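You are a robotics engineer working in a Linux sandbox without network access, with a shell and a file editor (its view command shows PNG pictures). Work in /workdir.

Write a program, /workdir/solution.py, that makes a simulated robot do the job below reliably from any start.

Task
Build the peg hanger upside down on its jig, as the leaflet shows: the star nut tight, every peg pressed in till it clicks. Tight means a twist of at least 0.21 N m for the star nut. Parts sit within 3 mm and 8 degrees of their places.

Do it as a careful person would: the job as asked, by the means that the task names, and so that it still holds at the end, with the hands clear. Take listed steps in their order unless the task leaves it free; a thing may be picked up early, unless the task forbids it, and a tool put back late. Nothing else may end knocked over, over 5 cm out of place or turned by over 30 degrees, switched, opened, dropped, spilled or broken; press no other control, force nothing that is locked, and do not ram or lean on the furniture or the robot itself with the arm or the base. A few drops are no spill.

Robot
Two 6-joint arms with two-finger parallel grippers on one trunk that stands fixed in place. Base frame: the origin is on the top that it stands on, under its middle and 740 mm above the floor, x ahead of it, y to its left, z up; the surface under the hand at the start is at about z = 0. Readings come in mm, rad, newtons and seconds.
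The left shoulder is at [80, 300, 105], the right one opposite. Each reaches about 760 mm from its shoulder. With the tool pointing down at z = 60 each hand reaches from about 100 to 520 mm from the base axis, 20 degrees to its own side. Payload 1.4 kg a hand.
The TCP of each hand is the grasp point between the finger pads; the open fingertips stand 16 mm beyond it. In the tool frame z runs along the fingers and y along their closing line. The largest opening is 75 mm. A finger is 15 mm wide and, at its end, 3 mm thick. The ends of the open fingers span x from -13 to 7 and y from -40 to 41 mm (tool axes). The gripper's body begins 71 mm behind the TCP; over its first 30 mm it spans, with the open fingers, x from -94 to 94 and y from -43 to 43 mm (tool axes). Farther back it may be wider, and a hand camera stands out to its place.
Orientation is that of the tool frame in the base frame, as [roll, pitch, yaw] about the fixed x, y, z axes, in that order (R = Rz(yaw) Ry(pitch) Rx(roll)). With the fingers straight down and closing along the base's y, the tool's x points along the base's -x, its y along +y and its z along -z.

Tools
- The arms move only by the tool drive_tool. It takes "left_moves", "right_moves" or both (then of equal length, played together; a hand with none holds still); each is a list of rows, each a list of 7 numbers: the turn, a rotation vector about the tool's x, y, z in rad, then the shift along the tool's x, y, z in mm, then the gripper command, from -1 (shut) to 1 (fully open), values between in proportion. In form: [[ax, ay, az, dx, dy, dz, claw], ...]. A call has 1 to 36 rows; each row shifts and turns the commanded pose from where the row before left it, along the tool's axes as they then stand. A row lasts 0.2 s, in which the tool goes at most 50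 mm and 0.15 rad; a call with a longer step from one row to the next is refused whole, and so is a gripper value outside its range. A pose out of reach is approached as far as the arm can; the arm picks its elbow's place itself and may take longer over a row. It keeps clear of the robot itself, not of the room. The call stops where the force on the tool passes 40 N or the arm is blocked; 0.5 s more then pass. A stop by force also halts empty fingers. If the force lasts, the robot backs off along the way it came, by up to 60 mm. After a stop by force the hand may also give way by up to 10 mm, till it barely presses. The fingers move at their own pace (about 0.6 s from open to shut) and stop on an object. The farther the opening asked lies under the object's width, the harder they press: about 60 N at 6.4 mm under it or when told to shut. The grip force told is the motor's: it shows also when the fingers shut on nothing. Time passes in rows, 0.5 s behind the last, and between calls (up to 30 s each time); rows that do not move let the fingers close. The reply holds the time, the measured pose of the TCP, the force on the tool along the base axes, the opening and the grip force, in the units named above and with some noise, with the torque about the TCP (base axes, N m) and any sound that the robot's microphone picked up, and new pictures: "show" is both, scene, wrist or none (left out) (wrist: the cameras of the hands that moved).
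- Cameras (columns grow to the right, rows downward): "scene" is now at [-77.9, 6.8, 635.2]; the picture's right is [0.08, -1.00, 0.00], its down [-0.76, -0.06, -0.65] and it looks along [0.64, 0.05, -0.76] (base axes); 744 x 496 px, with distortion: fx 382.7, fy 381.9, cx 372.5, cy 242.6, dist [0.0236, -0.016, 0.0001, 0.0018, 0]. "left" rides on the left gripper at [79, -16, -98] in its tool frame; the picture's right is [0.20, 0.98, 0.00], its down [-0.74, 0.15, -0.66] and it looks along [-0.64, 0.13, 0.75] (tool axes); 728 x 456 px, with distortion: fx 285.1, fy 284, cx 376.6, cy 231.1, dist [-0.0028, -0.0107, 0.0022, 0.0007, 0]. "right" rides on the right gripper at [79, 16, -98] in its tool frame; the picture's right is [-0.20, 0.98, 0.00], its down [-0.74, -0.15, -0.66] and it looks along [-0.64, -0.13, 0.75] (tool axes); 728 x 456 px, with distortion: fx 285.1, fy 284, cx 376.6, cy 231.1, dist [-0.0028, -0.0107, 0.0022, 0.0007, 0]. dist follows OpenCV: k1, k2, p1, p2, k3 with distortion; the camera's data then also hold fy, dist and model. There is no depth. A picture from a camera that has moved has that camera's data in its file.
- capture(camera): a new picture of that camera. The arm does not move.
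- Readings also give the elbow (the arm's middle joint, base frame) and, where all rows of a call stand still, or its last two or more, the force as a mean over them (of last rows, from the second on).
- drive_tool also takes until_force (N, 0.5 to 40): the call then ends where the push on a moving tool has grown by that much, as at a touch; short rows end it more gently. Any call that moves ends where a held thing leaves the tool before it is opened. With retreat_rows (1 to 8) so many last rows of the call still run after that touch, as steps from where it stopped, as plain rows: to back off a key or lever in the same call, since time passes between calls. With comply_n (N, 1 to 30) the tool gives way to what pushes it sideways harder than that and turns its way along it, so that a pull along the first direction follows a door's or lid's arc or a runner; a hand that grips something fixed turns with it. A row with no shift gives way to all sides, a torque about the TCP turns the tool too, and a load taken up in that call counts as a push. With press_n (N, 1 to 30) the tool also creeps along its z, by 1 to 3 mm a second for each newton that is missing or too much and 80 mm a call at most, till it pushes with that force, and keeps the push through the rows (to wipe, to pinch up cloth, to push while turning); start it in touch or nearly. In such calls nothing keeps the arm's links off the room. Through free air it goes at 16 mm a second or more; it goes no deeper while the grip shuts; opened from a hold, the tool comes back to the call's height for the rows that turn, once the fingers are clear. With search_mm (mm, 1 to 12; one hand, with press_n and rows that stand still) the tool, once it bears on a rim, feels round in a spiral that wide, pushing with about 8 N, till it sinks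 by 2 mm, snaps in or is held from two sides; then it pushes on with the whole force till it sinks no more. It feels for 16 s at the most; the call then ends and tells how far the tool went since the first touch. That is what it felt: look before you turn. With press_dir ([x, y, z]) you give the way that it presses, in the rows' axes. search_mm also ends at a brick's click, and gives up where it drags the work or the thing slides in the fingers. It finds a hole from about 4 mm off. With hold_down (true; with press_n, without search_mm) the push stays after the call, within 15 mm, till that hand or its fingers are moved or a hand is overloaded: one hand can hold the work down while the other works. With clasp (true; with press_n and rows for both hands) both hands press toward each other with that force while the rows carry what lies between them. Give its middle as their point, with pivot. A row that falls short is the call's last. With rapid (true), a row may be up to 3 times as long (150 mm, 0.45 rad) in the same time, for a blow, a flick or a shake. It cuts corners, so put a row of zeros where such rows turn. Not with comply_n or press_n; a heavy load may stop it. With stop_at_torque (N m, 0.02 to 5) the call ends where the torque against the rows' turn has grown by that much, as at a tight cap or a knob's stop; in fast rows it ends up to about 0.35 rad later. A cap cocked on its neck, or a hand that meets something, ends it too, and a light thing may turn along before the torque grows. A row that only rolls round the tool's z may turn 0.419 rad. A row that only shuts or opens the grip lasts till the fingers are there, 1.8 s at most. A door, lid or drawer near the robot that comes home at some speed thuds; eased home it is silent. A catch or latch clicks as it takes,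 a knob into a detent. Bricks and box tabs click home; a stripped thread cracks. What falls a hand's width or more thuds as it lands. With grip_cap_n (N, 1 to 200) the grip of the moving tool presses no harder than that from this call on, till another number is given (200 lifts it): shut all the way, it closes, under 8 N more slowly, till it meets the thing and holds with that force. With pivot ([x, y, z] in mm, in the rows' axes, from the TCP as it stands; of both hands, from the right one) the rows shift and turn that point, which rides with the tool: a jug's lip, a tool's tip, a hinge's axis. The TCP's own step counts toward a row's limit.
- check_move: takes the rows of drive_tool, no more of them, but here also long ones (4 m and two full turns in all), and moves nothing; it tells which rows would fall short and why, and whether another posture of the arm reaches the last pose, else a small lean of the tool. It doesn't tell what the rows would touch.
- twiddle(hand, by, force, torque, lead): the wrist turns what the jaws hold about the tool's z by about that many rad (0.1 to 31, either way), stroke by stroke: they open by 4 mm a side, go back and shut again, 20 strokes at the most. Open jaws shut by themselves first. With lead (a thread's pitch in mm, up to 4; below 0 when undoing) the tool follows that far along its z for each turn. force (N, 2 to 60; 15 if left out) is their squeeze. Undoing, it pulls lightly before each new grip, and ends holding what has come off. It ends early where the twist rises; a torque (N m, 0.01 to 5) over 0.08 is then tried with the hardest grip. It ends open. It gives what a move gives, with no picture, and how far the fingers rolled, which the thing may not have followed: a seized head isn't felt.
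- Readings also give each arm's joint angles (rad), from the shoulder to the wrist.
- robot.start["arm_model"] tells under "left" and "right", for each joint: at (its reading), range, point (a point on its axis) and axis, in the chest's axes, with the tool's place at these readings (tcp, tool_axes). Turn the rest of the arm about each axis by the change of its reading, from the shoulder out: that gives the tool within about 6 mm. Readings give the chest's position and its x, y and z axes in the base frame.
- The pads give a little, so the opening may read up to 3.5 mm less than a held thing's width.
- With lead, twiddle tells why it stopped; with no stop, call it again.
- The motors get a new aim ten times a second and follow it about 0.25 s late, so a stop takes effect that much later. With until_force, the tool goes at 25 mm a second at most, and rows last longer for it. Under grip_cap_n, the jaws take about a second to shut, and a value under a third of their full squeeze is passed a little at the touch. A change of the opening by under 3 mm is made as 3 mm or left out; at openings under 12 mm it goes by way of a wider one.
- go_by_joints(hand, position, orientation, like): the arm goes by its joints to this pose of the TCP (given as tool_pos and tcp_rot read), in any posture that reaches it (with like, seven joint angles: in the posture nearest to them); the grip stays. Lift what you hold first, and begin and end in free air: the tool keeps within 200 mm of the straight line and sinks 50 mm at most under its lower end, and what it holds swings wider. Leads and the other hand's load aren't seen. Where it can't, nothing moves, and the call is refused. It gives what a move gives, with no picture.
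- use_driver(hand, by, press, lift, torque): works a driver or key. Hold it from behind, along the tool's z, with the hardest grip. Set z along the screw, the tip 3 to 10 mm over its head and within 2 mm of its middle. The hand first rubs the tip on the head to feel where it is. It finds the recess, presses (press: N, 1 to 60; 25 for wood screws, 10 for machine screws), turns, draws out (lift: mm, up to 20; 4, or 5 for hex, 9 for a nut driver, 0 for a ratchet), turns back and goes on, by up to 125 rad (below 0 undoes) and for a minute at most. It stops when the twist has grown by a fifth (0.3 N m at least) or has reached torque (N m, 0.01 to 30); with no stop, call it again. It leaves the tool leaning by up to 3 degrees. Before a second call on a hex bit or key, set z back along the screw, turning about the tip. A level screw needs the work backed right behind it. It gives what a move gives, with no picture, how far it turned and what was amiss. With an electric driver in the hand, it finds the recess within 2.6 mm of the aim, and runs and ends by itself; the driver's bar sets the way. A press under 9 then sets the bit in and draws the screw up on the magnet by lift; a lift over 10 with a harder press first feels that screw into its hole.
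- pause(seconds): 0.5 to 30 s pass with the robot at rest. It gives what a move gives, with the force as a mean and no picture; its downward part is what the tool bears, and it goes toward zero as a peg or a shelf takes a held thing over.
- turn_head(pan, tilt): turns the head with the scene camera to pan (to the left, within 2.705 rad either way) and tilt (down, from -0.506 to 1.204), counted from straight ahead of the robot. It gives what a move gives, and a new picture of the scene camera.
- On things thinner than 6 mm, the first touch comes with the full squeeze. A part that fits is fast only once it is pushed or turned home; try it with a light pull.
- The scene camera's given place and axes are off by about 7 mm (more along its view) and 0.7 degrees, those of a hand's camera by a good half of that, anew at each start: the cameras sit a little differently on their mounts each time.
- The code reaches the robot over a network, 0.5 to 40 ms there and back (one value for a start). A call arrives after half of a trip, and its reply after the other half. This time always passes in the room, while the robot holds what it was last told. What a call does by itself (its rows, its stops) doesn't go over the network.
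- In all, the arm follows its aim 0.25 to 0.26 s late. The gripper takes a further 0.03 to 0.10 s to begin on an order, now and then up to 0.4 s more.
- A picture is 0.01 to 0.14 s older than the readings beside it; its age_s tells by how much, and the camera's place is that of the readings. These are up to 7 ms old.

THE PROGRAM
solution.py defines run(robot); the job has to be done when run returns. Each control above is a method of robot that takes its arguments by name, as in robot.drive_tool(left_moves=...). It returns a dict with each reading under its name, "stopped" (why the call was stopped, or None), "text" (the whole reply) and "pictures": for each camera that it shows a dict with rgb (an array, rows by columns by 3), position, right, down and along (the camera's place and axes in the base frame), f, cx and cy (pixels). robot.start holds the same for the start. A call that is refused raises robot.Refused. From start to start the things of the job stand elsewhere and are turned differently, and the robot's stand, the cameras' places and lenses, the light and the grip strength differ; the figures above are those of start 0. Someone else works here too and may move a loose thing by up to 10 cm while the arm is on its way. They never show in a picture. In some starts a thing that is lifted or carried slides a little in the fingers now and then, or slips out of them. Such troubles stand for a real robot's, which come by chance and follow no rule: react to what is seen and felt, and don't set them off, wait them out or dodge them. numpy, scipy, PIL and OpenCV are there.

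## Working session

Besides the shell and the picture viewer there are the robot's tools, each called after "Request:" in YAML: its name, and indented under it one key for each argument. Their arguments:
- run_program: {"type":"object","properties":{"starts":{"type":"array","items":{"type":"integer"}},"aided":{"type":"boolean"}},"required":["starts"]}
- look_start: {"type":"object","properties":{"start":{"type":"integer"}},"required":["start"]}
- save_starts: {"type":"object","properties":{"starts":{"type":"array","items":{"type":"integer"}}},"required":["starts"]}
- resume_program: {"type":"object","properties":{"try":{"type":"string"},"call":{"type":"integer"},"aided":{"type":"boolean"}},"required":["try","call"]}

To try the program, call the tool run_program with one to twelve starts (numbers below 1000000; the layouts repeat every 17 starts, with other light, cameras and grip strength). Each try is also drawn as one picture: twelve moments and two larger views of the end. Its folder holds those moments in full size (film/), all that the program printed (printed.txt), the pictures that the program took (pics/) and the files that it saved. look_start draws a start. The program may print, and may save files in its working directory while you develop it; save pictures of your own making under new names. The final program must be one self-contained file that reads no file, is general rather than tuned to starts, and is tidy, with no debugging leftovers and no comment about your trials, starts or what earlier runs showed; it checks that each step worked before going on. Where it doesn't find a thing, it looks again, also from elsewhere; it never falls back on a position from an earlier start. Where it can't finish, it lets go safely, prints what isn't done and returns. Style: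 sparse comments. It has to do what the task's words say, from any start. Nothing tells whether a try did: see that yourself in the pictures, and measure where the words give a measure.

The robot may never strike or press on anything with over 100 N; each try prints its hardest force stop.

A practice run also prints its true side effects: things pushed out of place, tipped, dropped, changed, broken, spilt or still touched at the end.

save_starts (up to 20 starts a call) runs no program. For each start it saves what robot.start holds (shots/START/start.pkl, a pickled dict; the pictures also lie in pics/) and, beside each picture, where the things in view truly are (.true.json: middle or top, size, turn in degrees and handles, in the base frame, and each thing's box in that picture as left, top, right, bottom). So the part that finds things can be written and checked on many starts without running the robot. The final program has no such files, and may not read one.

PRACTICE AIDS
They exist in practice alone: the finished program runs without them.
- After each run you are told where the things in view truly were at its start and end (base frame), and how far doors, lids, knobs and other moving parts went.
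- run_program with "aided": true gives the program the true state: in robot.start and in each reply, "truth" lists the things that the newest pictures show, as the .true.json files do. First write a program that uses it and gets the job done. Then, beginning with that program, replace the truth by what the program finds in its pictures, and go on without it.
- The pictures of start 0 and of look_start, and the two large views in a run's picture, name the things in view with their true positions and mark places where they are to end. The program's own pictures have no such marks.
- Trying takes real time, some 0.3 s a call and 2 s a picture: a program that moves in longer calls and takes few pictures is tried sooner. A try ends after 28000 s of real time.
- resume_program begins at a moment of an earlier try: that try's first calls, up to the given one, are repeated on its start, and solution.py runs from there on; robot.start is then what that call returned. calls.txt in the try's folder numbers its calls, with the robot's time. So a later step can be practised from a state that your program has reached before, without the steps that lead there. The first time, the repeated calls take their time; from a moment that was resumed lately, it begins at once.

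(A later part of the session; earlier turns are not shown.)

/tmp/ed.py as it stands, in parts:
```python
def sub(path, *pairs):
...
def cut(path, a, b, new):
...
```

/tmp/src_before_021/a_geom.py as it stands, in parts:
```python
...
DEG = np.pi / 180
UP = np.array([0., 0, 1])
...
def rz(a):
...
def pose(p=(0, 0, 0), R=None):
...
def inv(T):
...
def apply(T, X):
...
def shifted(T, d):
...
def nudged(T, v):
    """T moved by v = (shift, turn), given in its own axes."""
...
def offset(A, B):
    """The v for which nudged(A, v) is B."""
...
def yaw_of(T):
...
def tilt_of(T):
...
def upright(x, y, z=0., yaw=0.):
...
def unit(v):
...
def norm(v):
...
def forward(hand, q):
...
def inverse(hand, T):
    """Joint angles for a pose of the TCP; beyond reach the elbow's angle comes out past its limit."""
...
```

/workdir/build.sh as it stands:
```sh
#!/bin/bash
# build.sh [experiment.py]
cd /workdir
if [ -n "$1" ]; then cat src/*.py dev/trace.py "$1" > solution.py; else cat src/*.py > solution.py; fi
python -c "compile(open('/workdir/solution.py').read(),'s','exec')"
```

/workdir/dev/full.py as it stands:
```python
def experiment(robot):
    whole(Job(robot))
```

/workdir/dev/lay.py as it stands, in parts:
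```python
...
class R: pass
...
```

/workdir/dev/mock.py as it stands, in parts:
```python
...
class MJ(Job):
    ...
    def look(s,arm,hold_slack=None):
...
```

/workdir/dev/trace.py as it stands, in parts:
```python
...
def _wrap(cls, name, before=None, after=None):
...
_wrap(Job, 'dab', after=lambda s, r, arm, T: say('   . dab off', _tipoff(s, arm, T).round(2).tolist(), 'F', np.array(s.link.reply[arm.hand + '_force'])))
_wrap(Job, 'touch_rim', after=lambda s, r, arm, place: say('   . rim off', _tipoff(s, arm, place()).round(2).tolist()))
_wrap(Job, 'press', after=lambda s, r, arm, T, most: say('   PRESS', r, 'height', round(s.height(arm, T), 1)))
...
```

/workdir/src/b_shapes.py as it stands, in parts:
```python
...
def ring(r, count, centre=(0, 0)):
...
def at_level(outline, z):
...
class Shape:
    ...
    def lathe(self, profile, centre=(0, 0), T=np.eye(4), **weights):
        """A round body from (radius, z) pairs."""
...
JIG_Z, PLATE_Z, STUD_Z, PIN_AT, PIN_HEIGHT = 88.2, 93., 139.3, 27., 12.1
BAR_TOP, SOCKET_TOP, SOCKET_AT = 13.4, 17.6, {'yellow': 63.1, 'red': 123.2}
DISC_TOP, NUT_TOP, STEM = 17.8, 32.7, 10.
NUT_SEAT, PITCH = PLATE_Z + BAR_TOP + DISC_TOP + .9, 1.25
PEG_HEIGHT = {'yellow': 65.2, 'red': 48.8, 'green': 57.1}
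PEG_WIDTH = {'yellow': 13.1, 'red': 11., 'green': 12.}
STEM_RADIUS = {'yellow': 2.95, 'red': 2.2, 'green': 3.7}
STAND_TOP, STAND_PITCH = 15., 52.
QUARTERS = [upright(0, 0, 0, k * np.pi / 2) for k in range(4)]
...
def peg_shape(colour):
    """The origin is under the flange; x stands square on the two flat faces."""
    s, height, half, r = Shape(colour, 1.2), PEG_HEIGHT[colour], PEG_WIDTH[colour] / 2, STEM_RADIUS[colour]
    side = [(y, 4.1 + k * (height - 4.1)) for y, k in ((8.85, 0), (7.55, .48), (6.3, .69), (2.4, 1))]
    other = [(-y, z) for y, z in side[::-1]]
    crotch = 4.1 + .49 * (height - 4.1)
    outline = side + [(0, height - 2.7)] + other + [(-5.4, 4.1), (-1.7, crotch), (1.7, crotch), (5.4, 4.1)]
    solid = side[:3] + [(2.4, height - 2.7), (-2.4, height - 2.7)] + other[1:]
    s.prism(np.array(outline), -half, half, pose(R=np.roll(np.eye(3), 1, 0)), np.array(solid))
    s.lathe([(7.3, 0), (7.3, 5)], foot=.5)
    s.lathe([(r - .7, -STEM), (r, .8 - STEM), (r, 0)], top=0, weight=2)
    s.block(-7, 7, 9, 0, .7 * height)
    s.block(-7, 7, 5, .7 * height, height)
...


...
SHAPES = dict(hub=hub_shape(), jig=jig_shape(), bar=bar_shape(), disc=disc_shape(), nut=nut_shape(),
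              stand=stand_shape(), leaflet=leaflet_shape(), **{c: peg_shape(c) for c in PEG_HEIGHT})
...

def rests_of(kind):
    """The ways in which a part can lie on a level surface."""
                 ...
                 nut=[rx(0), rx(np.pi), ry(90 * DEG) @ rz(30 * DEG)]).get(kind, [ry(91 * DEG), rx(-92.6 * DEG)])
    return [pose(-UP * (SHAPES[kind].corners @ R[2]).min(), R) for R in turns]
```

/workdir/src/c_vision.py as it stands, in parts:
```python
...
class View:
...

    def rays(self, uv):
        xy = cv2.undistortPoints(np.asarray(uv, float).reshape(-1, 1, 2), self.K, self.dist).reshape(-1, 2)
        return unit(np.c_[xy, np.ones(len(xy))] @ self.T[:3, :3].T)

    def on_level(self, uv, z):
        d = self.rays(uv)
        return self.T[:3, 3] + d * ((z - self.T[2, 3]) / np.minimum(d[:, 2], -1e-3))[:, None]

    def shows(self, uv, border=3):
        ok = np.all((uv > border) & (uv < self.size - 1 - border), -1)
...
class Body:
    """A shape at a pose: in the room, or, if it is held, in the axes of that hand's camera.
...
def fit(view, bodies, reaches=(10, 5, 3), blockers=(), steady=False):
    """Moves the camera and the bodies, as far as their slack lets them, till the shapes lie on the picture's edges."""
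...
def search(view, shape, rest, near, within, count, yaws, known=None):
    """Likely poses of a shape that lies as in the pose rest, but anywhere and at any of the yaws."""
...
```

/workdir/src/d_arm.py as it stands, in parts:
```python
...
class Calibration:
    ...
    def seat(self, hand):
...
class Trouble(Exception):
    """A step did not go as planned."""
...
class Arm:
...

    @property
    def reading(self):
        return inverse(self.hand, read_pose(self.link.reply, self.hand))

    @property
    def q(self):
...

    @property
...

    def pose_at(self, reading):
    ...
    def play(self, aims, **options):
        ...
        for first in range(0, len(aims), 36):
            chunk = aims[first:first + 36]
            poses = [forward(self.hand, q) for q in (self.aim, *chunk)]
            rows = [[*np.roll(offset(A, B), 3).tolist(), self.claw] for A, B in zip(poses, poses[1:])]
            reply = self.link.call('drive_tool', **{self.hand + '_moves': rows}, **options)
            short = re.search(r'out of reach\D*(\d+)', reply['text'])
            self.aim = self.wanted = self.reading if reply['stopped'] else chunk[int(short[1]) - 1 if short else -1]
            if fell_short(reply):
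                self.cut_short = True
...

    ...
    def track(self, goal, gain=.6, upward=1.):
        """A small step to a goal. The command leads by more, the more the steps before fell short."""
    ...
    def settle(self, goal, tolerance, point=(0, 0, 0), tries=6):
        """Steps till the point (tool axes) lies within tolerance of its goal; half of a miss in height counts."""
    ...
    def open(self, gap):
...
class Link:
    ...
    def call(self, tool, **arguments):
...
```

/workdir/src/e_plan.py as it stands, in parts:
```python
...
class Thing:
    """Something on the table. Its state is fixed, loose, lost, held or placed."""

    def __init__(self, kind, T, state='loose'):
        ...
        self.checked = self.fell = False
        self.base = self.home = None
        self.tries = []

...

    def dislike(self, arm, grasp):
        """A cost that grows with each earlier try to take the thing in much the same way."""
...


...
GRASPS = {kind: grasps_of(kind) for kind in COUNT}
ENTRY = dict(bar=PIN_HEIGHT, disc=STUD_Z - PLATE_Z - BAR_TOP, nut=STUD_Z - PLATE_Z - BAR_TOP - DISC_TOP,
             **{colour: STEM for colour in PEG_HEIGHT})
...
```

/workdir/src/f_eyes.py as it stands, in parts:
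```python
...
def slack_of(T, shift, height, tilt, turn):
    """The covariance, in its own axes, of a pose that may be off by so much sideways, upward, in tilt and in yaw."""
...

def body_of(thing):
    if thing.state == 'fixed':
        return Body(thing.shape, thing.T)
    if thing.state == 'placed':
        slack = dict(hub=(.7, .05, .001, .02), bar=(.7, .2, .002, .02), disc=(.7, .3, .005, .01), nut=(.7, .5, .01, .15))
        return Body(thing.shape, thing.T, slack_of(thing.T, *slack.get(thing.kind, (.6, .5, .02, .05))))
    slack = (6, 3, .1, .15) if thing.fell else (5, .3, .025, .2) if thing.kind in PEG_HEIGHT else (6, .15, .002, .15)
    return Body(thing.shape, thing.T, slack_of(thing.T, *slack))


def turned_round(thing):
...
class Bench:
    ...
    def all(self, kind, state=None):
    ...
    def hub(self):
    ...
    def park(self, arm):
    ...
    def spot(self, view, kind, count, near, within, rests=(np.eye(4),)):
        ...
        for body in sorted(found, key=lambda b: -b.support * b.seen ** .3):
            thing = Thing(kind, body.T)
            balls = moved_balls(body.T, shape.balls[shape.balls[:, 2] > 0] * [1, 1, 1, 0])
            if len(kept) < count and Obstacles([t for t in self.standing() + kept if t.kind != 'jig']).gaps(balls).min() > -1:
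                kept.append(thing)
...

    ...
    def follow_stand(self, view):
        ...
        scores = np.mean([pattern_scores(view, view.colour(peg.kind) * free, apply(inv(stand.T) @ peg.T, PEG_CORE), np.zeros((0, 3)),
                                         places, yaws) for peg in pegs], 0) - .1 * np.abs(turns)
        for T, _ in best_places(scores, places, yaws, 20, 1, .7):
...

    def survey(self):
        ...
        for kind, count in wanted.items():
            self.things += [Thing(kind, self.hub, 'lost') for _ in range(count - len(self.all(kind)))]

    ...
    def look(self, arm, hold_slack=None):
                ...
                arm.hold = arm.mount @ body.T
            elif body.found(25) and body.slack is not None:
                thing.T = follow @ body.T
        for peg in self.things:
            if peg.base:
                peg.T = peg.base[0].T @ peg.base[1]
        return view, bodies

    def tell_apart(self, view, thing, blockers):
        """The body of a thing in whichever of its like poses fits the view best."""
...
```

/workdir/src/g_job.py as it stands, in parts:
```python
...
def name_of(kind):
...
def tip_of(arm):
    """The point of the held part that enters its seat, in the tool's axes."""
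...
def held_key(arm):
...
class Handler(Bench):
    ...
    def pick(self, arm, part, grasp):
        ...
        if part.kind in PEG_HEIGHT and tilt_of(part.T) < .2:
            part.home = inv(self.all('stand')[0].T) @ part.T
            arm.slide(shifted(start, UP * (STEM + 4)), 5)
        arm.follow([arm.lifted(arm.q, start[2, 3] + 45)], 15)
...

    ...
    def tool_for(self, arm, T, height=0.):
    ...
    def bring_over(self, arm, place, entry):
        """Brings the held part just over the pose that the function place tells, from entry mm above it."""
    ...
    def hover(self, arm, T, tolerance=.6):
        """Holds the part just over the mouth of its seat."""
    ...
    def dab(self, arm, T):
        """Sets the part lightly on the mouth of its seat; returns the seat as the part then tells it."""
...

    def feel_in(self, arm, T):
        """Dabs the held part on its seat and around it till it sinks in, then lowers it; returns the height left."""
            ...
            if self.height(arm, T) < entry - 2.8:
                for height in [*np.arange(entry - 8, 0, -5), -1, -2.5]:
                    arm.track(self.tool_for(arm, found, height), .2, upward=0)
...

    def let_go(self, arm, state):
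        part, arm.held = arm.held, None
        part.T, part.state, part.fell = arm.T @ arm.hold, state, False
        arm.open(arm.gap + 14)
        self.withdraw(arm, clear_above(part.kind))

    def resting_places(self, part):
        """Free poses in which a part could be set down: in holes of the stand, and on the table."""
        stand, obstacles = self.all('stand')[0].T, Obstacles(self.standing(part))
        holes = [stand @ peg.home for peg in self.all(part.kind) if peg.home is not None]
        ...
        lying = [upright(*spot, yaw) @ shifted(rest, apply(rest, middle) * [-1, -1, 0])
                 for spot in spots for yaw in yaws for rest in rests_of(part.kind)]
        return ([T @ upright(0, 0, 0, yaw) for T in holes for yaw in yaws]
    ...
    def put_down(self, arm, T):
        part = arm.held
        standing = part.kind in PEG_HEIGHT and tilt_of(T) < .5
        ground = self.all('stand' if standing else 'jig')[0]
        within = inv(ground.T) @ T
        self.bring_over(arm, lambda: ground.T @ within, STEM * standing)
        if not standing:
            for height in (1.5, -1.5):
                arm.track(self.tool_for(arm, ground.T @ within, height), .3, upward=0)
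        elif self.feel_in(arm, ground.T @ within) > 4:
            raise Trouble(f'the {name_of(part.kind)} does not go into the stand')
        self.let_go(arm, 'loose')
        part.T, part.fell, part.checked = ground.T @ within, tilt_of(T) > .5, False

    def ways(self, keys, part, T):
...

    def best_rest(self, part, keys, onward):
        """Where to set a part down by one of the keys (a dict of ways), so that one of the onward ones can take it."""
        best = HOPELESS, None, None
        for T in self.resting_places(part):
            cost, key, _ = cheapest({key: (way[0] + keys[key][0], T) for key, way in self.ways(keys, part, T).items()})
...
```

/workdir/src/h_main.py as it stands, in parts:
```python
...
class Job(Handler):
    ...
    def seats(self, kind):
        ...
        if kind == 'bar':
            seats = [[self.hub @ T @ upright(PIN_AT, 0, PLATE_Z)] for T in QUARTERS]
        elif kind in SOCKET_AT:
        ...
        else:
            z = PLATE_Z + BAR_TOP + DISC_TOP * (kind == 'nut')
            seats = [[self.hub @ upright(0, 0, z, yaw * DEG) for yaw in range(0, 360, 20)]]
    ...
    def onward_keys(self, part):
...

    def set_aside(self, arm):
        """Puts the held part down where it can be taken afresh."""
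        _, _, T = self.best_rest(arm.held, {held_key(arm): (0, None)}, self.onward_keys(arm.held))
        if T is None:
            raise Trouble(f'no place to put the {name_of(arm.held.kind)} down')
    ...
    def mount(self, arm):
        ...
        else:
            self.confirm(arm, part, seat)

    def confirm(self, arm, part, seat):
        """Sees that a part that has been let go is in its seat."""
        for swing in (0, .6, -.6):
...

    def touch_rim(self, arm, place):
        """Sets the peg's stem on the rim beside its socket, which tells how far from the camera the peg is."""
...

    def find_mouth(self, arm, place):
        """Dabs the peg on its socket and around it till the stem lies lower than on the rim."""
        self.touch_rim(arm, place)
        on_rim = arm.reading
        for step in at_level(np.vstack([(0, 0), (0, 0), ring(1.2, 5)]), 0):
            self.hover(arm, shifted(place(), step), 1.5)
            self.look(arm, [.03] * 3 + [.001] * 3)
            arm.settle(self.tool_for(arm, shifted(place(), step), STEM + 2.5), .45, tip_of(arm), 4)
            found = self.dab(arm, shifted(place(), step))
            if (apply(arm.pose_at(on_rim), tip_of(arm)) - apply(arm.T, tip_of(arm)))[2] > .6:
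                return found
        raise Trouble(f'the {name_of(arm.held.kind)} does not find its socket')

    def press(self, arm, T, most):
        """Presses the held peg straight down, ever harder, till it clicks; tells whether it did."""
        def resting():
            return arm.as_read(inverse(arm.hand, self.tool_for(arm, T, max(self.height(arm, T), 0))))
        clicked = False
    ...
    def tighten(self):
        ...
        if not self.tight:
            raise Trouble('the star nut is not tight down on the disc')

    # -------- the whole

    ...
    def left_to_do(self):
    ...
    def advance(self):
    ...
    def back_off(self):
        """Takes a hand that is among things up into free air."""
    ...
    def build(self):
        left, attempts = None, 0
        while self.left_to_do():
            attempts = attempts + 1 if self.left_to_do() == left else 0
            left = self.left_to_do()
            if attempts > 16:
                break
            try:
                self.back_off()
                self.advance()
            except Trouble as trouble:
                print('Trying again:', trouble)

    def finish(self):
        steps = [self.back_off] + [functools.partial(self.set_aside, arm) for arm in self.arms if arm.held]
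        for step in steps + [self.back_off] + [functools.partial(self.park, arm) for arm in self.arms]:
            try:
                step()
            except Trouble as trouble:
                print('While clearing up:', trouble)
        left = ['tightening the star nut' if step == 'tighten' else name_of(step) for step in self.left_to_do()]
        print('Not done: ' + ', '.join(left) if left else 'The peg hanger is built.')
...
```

View /workdir/runs/022_start1/film.png

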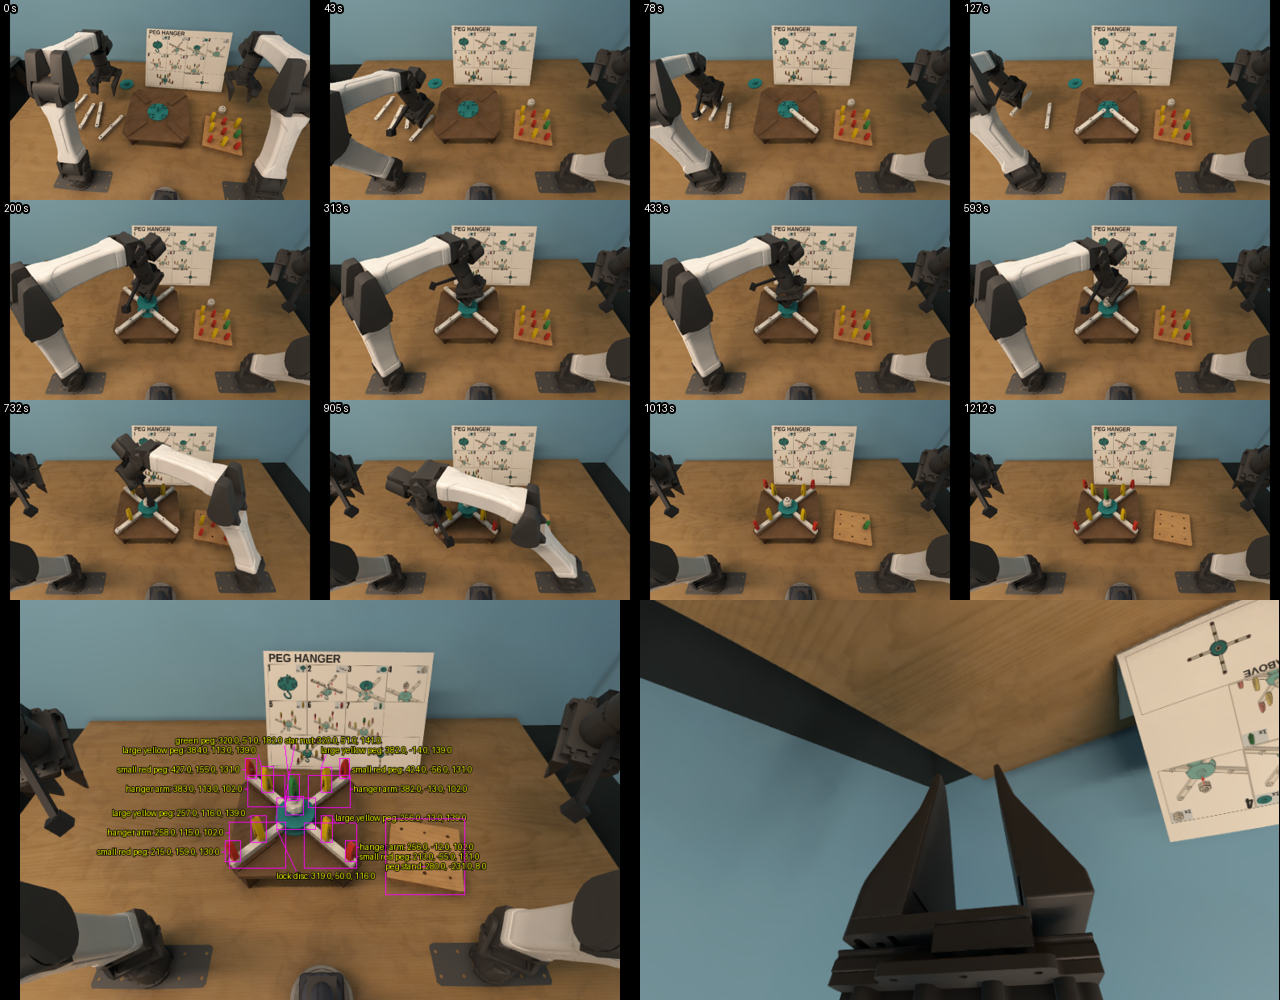

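```bash
cd /workdir && cat /tmp/ed.py && cp -r src /tmp/src_022 && cat > /tmp/p.py <<'E'
exec(open('/tmp/ed.py').read())
sub('src/b_shapes.py',("PEG_WIDTH = {'yellow': 13.1, 'red': 11., 'green': 12.}","PEG_WIDTH = {'yellow': 13.7, 'red': 11.75, 'green': 13.7}"),
 ("PEG_HEIGHT = {'yellow': 65.2, 'red': 48.8, 'green': 57.1}","PEG_HEIGHT = {'yellow': 65.3, 'red': 48.7, 'green': 57.4}"),
 ("((8.85, 0), (7.55, .48), (6.3, .69), (2.4, 1))","((8.8, 0), (7.5, .48), (6.2, .69), (2.35, 1))"),
 ("s.lathe([(7.3, 0), (7.3, 5)], foot=.5)","s.lathe([(7.25, 0), (7.25, 5.2)], foot=.5)"))
sub('src/c_vision.py',('''    def on_level(self, uv, z):
        d = self.rays(uv)
        return self.T[:3, 3] + d * ((z - self.T[2, 3]) / np.minimum(d[:, 2], -1e-3))[:, None]

''',''),('''    def rays(self, uv):
        xy = cv2.undistortPoints(np.asarray(uv, float).reshape(-1, 1, 2), self.K, self.dist).reshape(-1, 2)
        return unit(np.c_[xy, np.ones(len(xy))] @ self.T[:3, :3].T)

''',''))
sub('src/d_arm.py',('''            chunk = aims[first:first + 36]
            poses = [forward(self.hand, q) for q in (self.aim, *chunk)]
            rows = [[*np.roll(offset(A, B), 3).tolist(), self.claw] for A, B in zip(poses, poses[1:])]
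            reply = self.link.call('drive_tool', **{self.hand + '_moves': rows}, **options)
            short = re.search(r'out of reach\\D*(\\d+)', reply['text'])
            self.aim = self.wanted = self.reading if reply['stopped'] else chunk[int(short[1]) - 1 if short else -1]
''','''            poses, rows = [forward(self.hand, self.aim)], []
            for q in aims[first:first + 36]:
                step = offset(poses[-1], forward(self.hand, q))
                step[:3] = step[:3].round(1)  # the robot takes shifts in tenths of a mm
                poses.append(nudged(poses[-1], step))
                rows.append([*np.roll(step, 3).tolist(), self.claw])
            reply = self.link.call('drive_tool', **{self.hand + '_moves': rows}, **options)
            short = re.search(r'out of reach\\D*(\\d+)', reply['text'])
            self.aim = self.wanted = self.reading if reply['stopped'] else inverse(self.hand, poses[int(short[1]) if short else -1])
'''))
sub('src/e_plan.py',('''    """Something on the table. Its state is fixed, loose, lost, held or placed."""
''','''    """Something on the table. Its state is fixed, loose, lost, held or placed; level is the height at which it rests."""
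'''),('''        self.base = self.home = None
''','''        self.level, self.base, self.home = T[2, 3], None, None
'''),('''    def dislike(''','''    @property
    def resting(self):
        return self.T if self.fell or self.level is None else upright(*self.T[:2, 3], self.level, yaw_of(self.T))

    def dislike('''))
sub('src/f_eyes.py',('''def body_of(thing):
    if thing.state == 'fixed':
        return Body(thing.shape, thing.T)
    if thing.state == 'placed':
        slack = dict(hub=(.7, .05, .001, .02), bar=(.7, .2, .002, .02), disc=(.7, .3, .005, .01), nut=(.7, .5, .01, .15))
        return Body(thing.shape, thing.T, slack_of(thing.T, *slack.get(thing.kind, (.6, .5, .02, .05))))
    slack = (6, 3, .1, .15) if thing.fell else (5, .3, .025, .2) if thing.kind in PEG_HEIGHT else (6, .15, .002, .15)
    return Body(thing.shape, thing.T, slack_of(thing.T, *slack))
''','''def body_of(thing):
    if thing.state == 'fixed':
        return Body(thing.shape, thing.resting)
    if thing.state == 'placed':
        slacks = dict(hub=(.7, .05, .001, .02), bar=(.7, .2, .002, .02), disc=(.7, .3, .005, .01), nut=(.7, .5, .01, .15))
        slack = slacks.get(thing.kind, (.6, .5, .02, .05))
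    else:
        slack = (6, 3, .1, .15) if thing.fell else (5, .2, .02, .2) if thing.kind in PEG_HEIGHT else (6, .15, .002, .15)
    return Body(thing.shape, thing.resting, slack_of(thing.resting, *slack))
'''),('''            elif body.found(25) and body.slack is not None:
                thing.T = follow @ body.T
        for peg''','''            elif body.found(25) and body.slack is not None:
                thing.T = follow @ body.T
            elif body.seen > 40 and body.slack is not None and not body.held:
                bodies[thing] = self.look_harder(view, thing, [b for b in bodies.values() if b is not body])
                thing.T = follow @ bodies[thing].T if bodies[thing].found() else thing.T
        for peg'''),('''    def tell_apart(''','''    def look_harder(self, view, thing, blockers):
        """The body of a thing that may have been nudged or turned a little."""
        turns = (-.05, .05, 0) if thing.kind == 'bar' else (-.3, .3, 0) if thing.kind in PEG_HEIGHT else (0,)
        trials = [body_of(thing) for _ in turns]
        for body, turn in zip(trials, turns):
            body.T = body.expected = body.T @ upright(0, 0, 0, turn)
            fit(view, [body], (16, 9, 5, 3), blockers, steady=True)
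        best = max(trials, key=lambda body: body.support)
        best.support *= best.support > .62
        return best

    def tell_apart('''),("- .1 * np.abs(turns)","- .4 * np.abs(turns)"),
 ('''            self.things += [Thing(kind, self.hub, 'lost') for _''','''            self.things += [Thing(kind, upright(*self.hub[:2, 3]), 'lost') for _'''),
 ('''                thing = Thing(kind, body.T)
''' if False else '''            thing = Thing(kind, body.T)
''','''            thing = Thing(kind, body.T)
            thing.level = 0.
'''))
sub('src/g_job.py',('''            part.home = inv(self.all('stand')[0].T) @ part.T
''','''            part.home = inv(self.all('stand')[0].resting) @ upright(*part.T[:2, 3], STAND_TOP, yaw_of(part.T))
'''),('''        part.T, part.state, part.fell = arm.T @ arm.hold, state, False
''','''        part.T, part.state, part.fell, part.level = arm.T @ arm.hold, state, False, None
'''),('''        stand, obstacles = self.all('stand')[0].T, Obstacles''','''        stand, obstacles = self.all('stand')[0].resting, Obstacles'''),
 ('''    def resting_places(self, part):
''','''    def resting_places(self, part, rests):
'''),("for yaw in yaws for rest in rests_of(part.kind)]","for yaw in yaws for rest in rests]"),
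 ('''        standing = part.kind in PEG_HEIGHT and tilt_of(T) < .5
        ground = self.all('stand' if standing else 'jig')[0]
        within = inv(ground.T) @ T
        self.bring_over(arm, lambda: ground.T @ within, STEM * standing)
        if not standing:
            for height in (1.5, -1.5):
                arm.track(self.tool_for(arm, ground.T @ within, height), .3, upward=0)
        elif self.feel_in(arm, ground.T @ within) > 4:
            raise Trouble(f'the {name_of(part.kind)} does not go into the stand')
        self.let_go(arm, 'loose')
        part.T, part.fell, part.checked = ground.T @ within, tilt_of(T) > .5, False
''','''        standing = part.kind in PEG_HEIGHT and tilt_of(T) < .2
        ground = self.all('stand' if standing else 'jig')[0]
        within = inv(ground.resting) @ T

        def place():
            return ground.resting @ within
        self.bring_over(arm, place, STEM * standing)
        if not standing:
            for height in (1.5, -1.5):
                arm.track(self.tool_for(arm, place(), height), .3, upward=0)
        else:
            self.touch_beside(arm, lambda: shifted(place(), 0 * UP))
            if self.feel_in(arm, place()) > 4:
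                min([peg for peg in self.all(part.kind) if peg.home is not None], key=lambda peg: norm((peg.home - within)[:3, 3])).home = None
                raise Trouble(f'the {name_of(part.kind)} does not go into the stand')
        self.let_go(arm, 'loose')
        part.T, part.level, part.fell, part.checked = place(), T[2, 3], tilt_of(T) > .2, False
'''.replace("lambda: shifted(place(), 0 * UP)","place")),
 ('''    def best_rest(self, part, keys, onward):''','''    def best_rest(self, part, keys, onward, rests=None):'''),
 ("for T in self.resting_places(part):","for T in self.resting_places(part, rests or rests_of(part.kind)):"),
 ('''    def feel_in(self, arm, T):''','''    def touch_beside(self, arm, place):
        """Sets a peg's stem down beside its hole, which tells how far from the camera the peg is."""
        for _ in range(3):
            sight = (place() - arm.T @ arm.mount)[:3, 3]
            beside = shifted(place(), unit(np.cross(sight, UP)) * (STEM_RADIUS[arm.held.kind] + 2))
            self.hover(arm, beside, 1.2)
            self.dab(arm, beside)
            self.look(arm)
            tip = apply(arm.T, tip_of(arm))
            sight = unit(tip - (arm.T @ arm.mount)[:3, 3])
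            farther = (place()[2, 3] - tip[2]) / sight[2]
            arm.hold = inv(arm.T) @ shifted(arm.T @ arm.hold, sight * np.clip(farther, -5, 5))
            if abs(farther) < 4:
                break

    def feel_in(self, arm, T):'''))
cut('src/h_main.py','    def touch_rim(','    def press(self','''    def find_mouth(self, arm, place):
        """Dabs the peg on its socket and around it till the stem lies lower than on the rim.
        On the rim it skids away from the wrist, so the nearer side comes first."""
        self.touch_beside(arm, place)
        touches, nearer = [arm.reading], rz(np.arctan2(*-arm.T[1::-1, 2]))
        for step in at_level(np.vstack([(0, 0), (1, 0), (0, 0), ring(1.2, 5)[1:], (2.4, 0)]), 0) @ nearer.T:
            self.hover(arm, shifted(place(), step), 1.5)
            self.look(arm, [.03] * 3 + [.001] * 3)
            arm.settle(self.tool_for(arm, shifted(place(), step), STEM + 2.5), .45, tip_of(arm), 4)
            found = self.dab(arm, shifted(place(), step))
            rim = np.mean(sorted(apply(arm.pose_at(reading), tip_of(arm))[2] for reading in touches)[-2:])
            if apply(arm.T, tip_of(arm))[2] < rim - .7:
                return found
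            touches.append(arm.reading)
        raise Trouble(f'the {name_of(arm.held.kind)} does not find its socket')

''')
sub('src/h_main.py',('''    def set_aside(self, arm):
        """Puts the held part down where it can be taken afresh."""
        _, _, T = self.best_rest(arm.held, {held_key(arm): (0, None)}, self.onward_keys(arm.held))
''','''    def set_aside(self, arm, anyhow=False):
        """Puts the held part down where it can be taken afresh; if need be, in a posture in which it will not stay."""
        part = arm.held
        rests = [resting_on_table(part.kind, turn(a * DEG)) for turn in (rx, ry) for a in (-50, -20, 20, 50)] if anyhow else None
        _, _, T = self.best_rest(part, {held_key(arm): (0, None)}, self.onward_keys(part), rests)
'''),('''        else:
            self.confirm(arm, part, seat)
''','''        else:
            self.confirm(arm, part, seat)
            part.level = None if part.kind == 'nut' else seat[2, 3]
'''),('''            seats = [[self.hub @ T @ upright(PIN_AT, 0, PLATE_Z)] for T in QUARTERS]''','''            seats = [[self.hub @ T @ upright(PIN_AT, 0, BAR_SEAT)] for T in QUARTERS]'''),
 ("z = PLATE_Z + BAR_TOP + DISC_TOP * (kind == 'nut')","z = NUT_SEAT if kind == 'nut' else BAR_SEAT + BAR_TOP + .3"),
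 ('''            raise Trouble('the star nut is not tight down on the disc')
''','''            raise Trouble('the star nut is not tight down on the disc')
        spanner.nut.level = NUT_SEAT + .3
'''),('''        left, attempts = None, 0
        while self.left_to_do():
            attempts = attempts + 1 if self.left_to_do() == left else 0
            left = self.left_to_do()
            if attempts > 16:
                break
            try:
                self.back_off()
                self.advance()
            except Trouble as trouble:
                print('Trying again:', trouble)
''','''        left, patience = None, 0
        while self.left_to_do():
            patience = patience - 1 if self.left_to_do() == left else 30
            left = self.left_to_do()
            if patience < 0:
                break
            try:
                self.back_off()
                self.advance()
            except Trouble as trouble:
                print('Trying again:', trouble)
                patience -= 2
'''),('''        steps = [self.back_off] + [functools.partial(self.set_aside, arm) for arm in self.arms if arm.held]
        for step in steps + [self.back_off] + [functools.partial(self.park, arm) for arm in self.arms]:
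            try:
                step()
            except Trouble as trouble:
                print('While clearing up:', trouble)
''','''        for anyhow, arm in itertools.product((False, True, True), self.arms):
            try:
                self.back_off()
                if arm.held:
                    self.set_aside(arm, anyhow)
                self.park(arm)
            except Trouble as trouble:
                print('While clearing up:', trouble)
'''))
sub('src/b_shapes.py',('''def rests_of(kind):''','''def resting_on_table(kind, R):
    return pose(-UP * (SHAPES[kind].corners @ R[2]).min(), R)


def rests_of(kind):'''),("    return [pose(-UP * (SHAPES[kind].corners @ R[2]).min(), R) for R in turns]","    return [resting_on_table(kind, R) for R in turns]"),
 ("NUT_SEAT, PITCH = PLATE_Z + BAR_TOP + DISC_TOP + .9, 1.25","BAR_SEAT, NUT_SEAT, PITCH = 93.8, 125.1, 1.25"))
sub('src/e_plan.py',("ENTRY = dict(bar=PIN_HEIGHT, disc=STUD_Z - PLATE_Z - BAR_TOP, nut=STUD_Z - PLATE_Z - BAR_TOP - DISC_TOP,","ENTRY = dict(bar=PLATE_Z + PIN_HEIGHT - BAR_SEAT, disc=STUD_Z - DISC_SEAT, nut=STUD_Z - NUT_SEAT,"))
sub('src/b_shapes.py',("BAR_SEAT, NUT_SEAT, PITCH = 93.8, 125.1, 1.25","BAR_SEAT, DISC_SEAT, NUT_SEAT, PITCH = 93.8, 107.5, 125.1, 1.25"))
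sub('src/h_main.py',("else BAR_SEAT + BAR_TOP + .3","else DISC_SEAT"))
sub('dev/trace.py',("_wrap(Job, 'touch_rim'","_wrap(Job, 'touch_beside'"))
E
python /tmp/p.py && grep -n "ENTRY\[" src/*.py | cut -c1-170; cat dev/mock.py
```

```text
def sub(path, *pairs):
    s = open(path).read()
    for a, b in pairs:
        assert s.count(a) == 1, (path, s.count(a), a)
        s = s.replace(a, b)
    open(path, 'w').write(s)
def cut(path, a, b, new):
    s = open(path).read(); i = s.index(a); j = s.index(b, i) if b else len(s)
    open(path, 'w').write(s[:i] + new + s[j:])
src/e_plan.py:155:    places = Options(keys, kind, seats, ENTRY[kind] + 9, others)
src/g_job.py:178:        goal = self.tool_for(arm, T, ENTRY[arm.held.kind] + 2.5)
src/g_job.py:179:        if self.height(arm, T) < ENTRY[arm.held.kind] + 1:
src/g_job.py:187:            arm.track(self.tool_for(arm, T, ENTRY[arm.held.kind] - depth), gain, upward=0)
src/g_job.py:207:        entry = ENTRY[arm.held.kind]
src/h_main.py:144:        options = Options(keys, part.kind, seats, ENTRY[part.kind] + 9, self.standing(part))
src/h_main.py:183:        self.bring_over(arm, place, ENTRY[part.kind])
src/h_main.py:186:        elif self.feel_in(arm, place()) > (ENTRY['nut'] - 3.5 if part.kind == 'nut' else 3):
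exec(open('/workdir/dev/lay.py').read())
class Mock:
    class Refused(Exception): pass
    def __init__(s,n):
        s.start=shot(n); s.r={k:v for k,v in s.start.items()}; s.T={h:read_pose(s.r,h) for h in HANDS}; s.width=0; s.n=0; s.rows=0; s.looks=0
    def reply(s):
        s.n+=1; s.r=dict(s.r,text='',stopped=None)
        for h in HANDS: s.r[h+'_tool_pos']=s.T[h][:3,3].tolist(); s.r[h+'_tcp_rot']=Rotation.from_matrix(s.T[h][:3,:3]).as_euler('xyz').tolist()
        return s.r
    def drive_tool(s,**k):
        for h in HANDS:
            for row in k.get(h+'_moves',()):
                assert norm(np.array(row[3:6]))<=50 and norm(np.array(row[:3]))<=.15,row
                s.T[h]=nudged(s.T[h],np.r_[row[3:6],row[:3]]); s.rows+=1
                s.r[h+'_finger_gap']=s.width if row[6]<=-1 and 'grip_cap_n' in k else s.r[h+'_finger_gap'] if row[6]<=-1 else (row[6]+1)/2*75
        return s.reply()
    def pause(s,**k): return s.reply()
    def go_by_joints(s,**k): return s.reply()
class FB:
    support=1
    def found(s,*a): return True
VERB=os.environ.get('V')
class MJ(Job):
    def get_ready(s):
        s.H,s.things=layout(s.s); s.calibration.x[[3,27]]=-2.3*DEG
        if s.jit:
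            rng=np.random.default_rng(s.jit); M=upright(*rng.normal(0,6,2),0,rng.normal(0,1)*DEG)
            for t in s.things: t.T=M@t.T
            for k in (0,24): s.calibration.x[k:k+6]+=rng.normal(0,1,6)*np.array([.6,.6,.6,1.5,1.5,1.5])*DEG
        s.all('stand')[0].state='loose'
        for arm in s.arms: s.park(arm)
        s.table=ConvexHull([t.middle[:2] for t in s.things]+[b[:2] for b in BASE.values()]).equations
        s.calibrated=list(s.arms); s.all('hub')[0].state='placed'; s.log=[]
    def look(s,arm,hold_slack=None):
        s.link.robot.looks+=1
        for t in s.things:
            if norm((t.T-arm.T)[:2,3])<260: t.checked=True
        return None,{t:FB() for t in s.things}
    def pick(s,arm,part,g):
        s.link.robot.width=g.width-1.5; s.log.append(f'{part.kind[0]}{arm.hand[0].upper()}{g.lean/DEG:.0f}')
        if VERB: print('pick',s.log[-1],part.T[:3,3])
        super().pick(arm,part,g)
    def drag(s,part,onward):
        a=part.T; r=super().drag(part,onward); s.log.append(f'DRAG{r}{(part.T-a)[:2,3].round()}'); return r
    def put_down(s,arm,T): s.log.append(f'PUT{T[:3,3].round()}t{tilt_of(T)/DEG:.0f}'); super().put_down(arm,T)
    def feel_in(s,arm,T):
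        s.hover(arm,T); s.dab(arm,T); arm.track(s.tool_for(arm,T,8.5 if arm.held.kind=='nut' else 0)); return s.height(arm,T)
    def find_mouth(s,arm,place):
        s.hover(arm,shifted(place(),[0,4,0])); s.hover(arm,place()); s.dab(arm,place()); return place()
    def press(s,arm,T,most): arm.track(s.tool_for(arm,T)); return True
    def tighten(s):
        s.link.robot.width=32
        for b in s.all('bar'): b.T=b.T@upright(0,0,0,2*DEG)
        super().tighten()
_i=Spanner.__init__
def _init(s,job): _i(s,job); job.log.append(f'[{s.arm.hand[0].upper()}{s.lean/DEG:.0f} {(s.first-s.last)/DEG:.0f}]')
Spanner.__init__=_init
Spanner.twist=lambda s,r:1. if s.height<0 else .1
if __name__=='__main__':
  for n in sys.argv[1:]:
    n,jit=map(int,(n+':0').split(':')[:2])
    t0=time.time(); r=Mock(n); job=MJ(r); job.s=n; job.jit=jit
    job.build(); job.finish(); print(n,jit,' '.join(job.log),'calls',r.n,'rows',r.rows,'looks',r.looks,'cpu',round(time.time()-t0),flush=True)
```

```bash
cd /workdir && sed -i 's/np.arange(entry - 8, 0, -5), -1, -2.5\]/np.arange(entry - 8, 0, -5), -1.5, -3]/' src/g_job.py && (python dev/mock.py 4 15 & python dev/mock.py 6 16; wait) 2>&1 | cut -c1-330; python dev/lint.py | grep -v "unused local" | head; ./build.sh dev/full.py
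```

```text
The peg hanger is built.
6 0 bL5 bL5 bL15 bL-15 PUT[241. 323.   0.]t0 bL5 dL15 nR20 [L15 120] yR20 yR25 yR35 yR15 rL25 rR15 rR20 rR25 gR25 calls 553 rows 2315 looks 112 cpu 26
The peg hanger is built.
4 0 bL5 bL5 bL10 bL15 dL15 nR20 [L15 120] yL35 yL25 yR15 yR35 rL30 rR15 rL30 rR0 PUT[ 268. -240.   15.]t0 rR25 gR25 calls 574 rows 2409 looks 115 cpu 28
The peg hanger is built.
16 0 bL-20 bL15 bL45 DRAGTrue[-39. -22.] bL45 PUT[112. -45.   0.]t0 bL5 DRAGTrue[-39.  22.] dL45 nL20 [L20 120] yL20 yL15 yR50 yL20 rL20 rL30 rL15 rL25 gL20 calls 576 rows 2486 looks 118 cpu 34
The peg hanger is built.
15 0 bL15 bL15 bL40 DRAGTrue[39. 22.] bL-10 dL45 nR25 [L15 120] yL20 yL15 yR50 yR20 rL25 rL15 rL15 rR15 gL25 calls 545 rows 2339 looks 108 cpu 32
unused globals {'grasps_of', 'peg_shape', 'run', 'finger_shape'}
unused attrs set()
unknown attrs set()
long lines [1835] lines 2278
```

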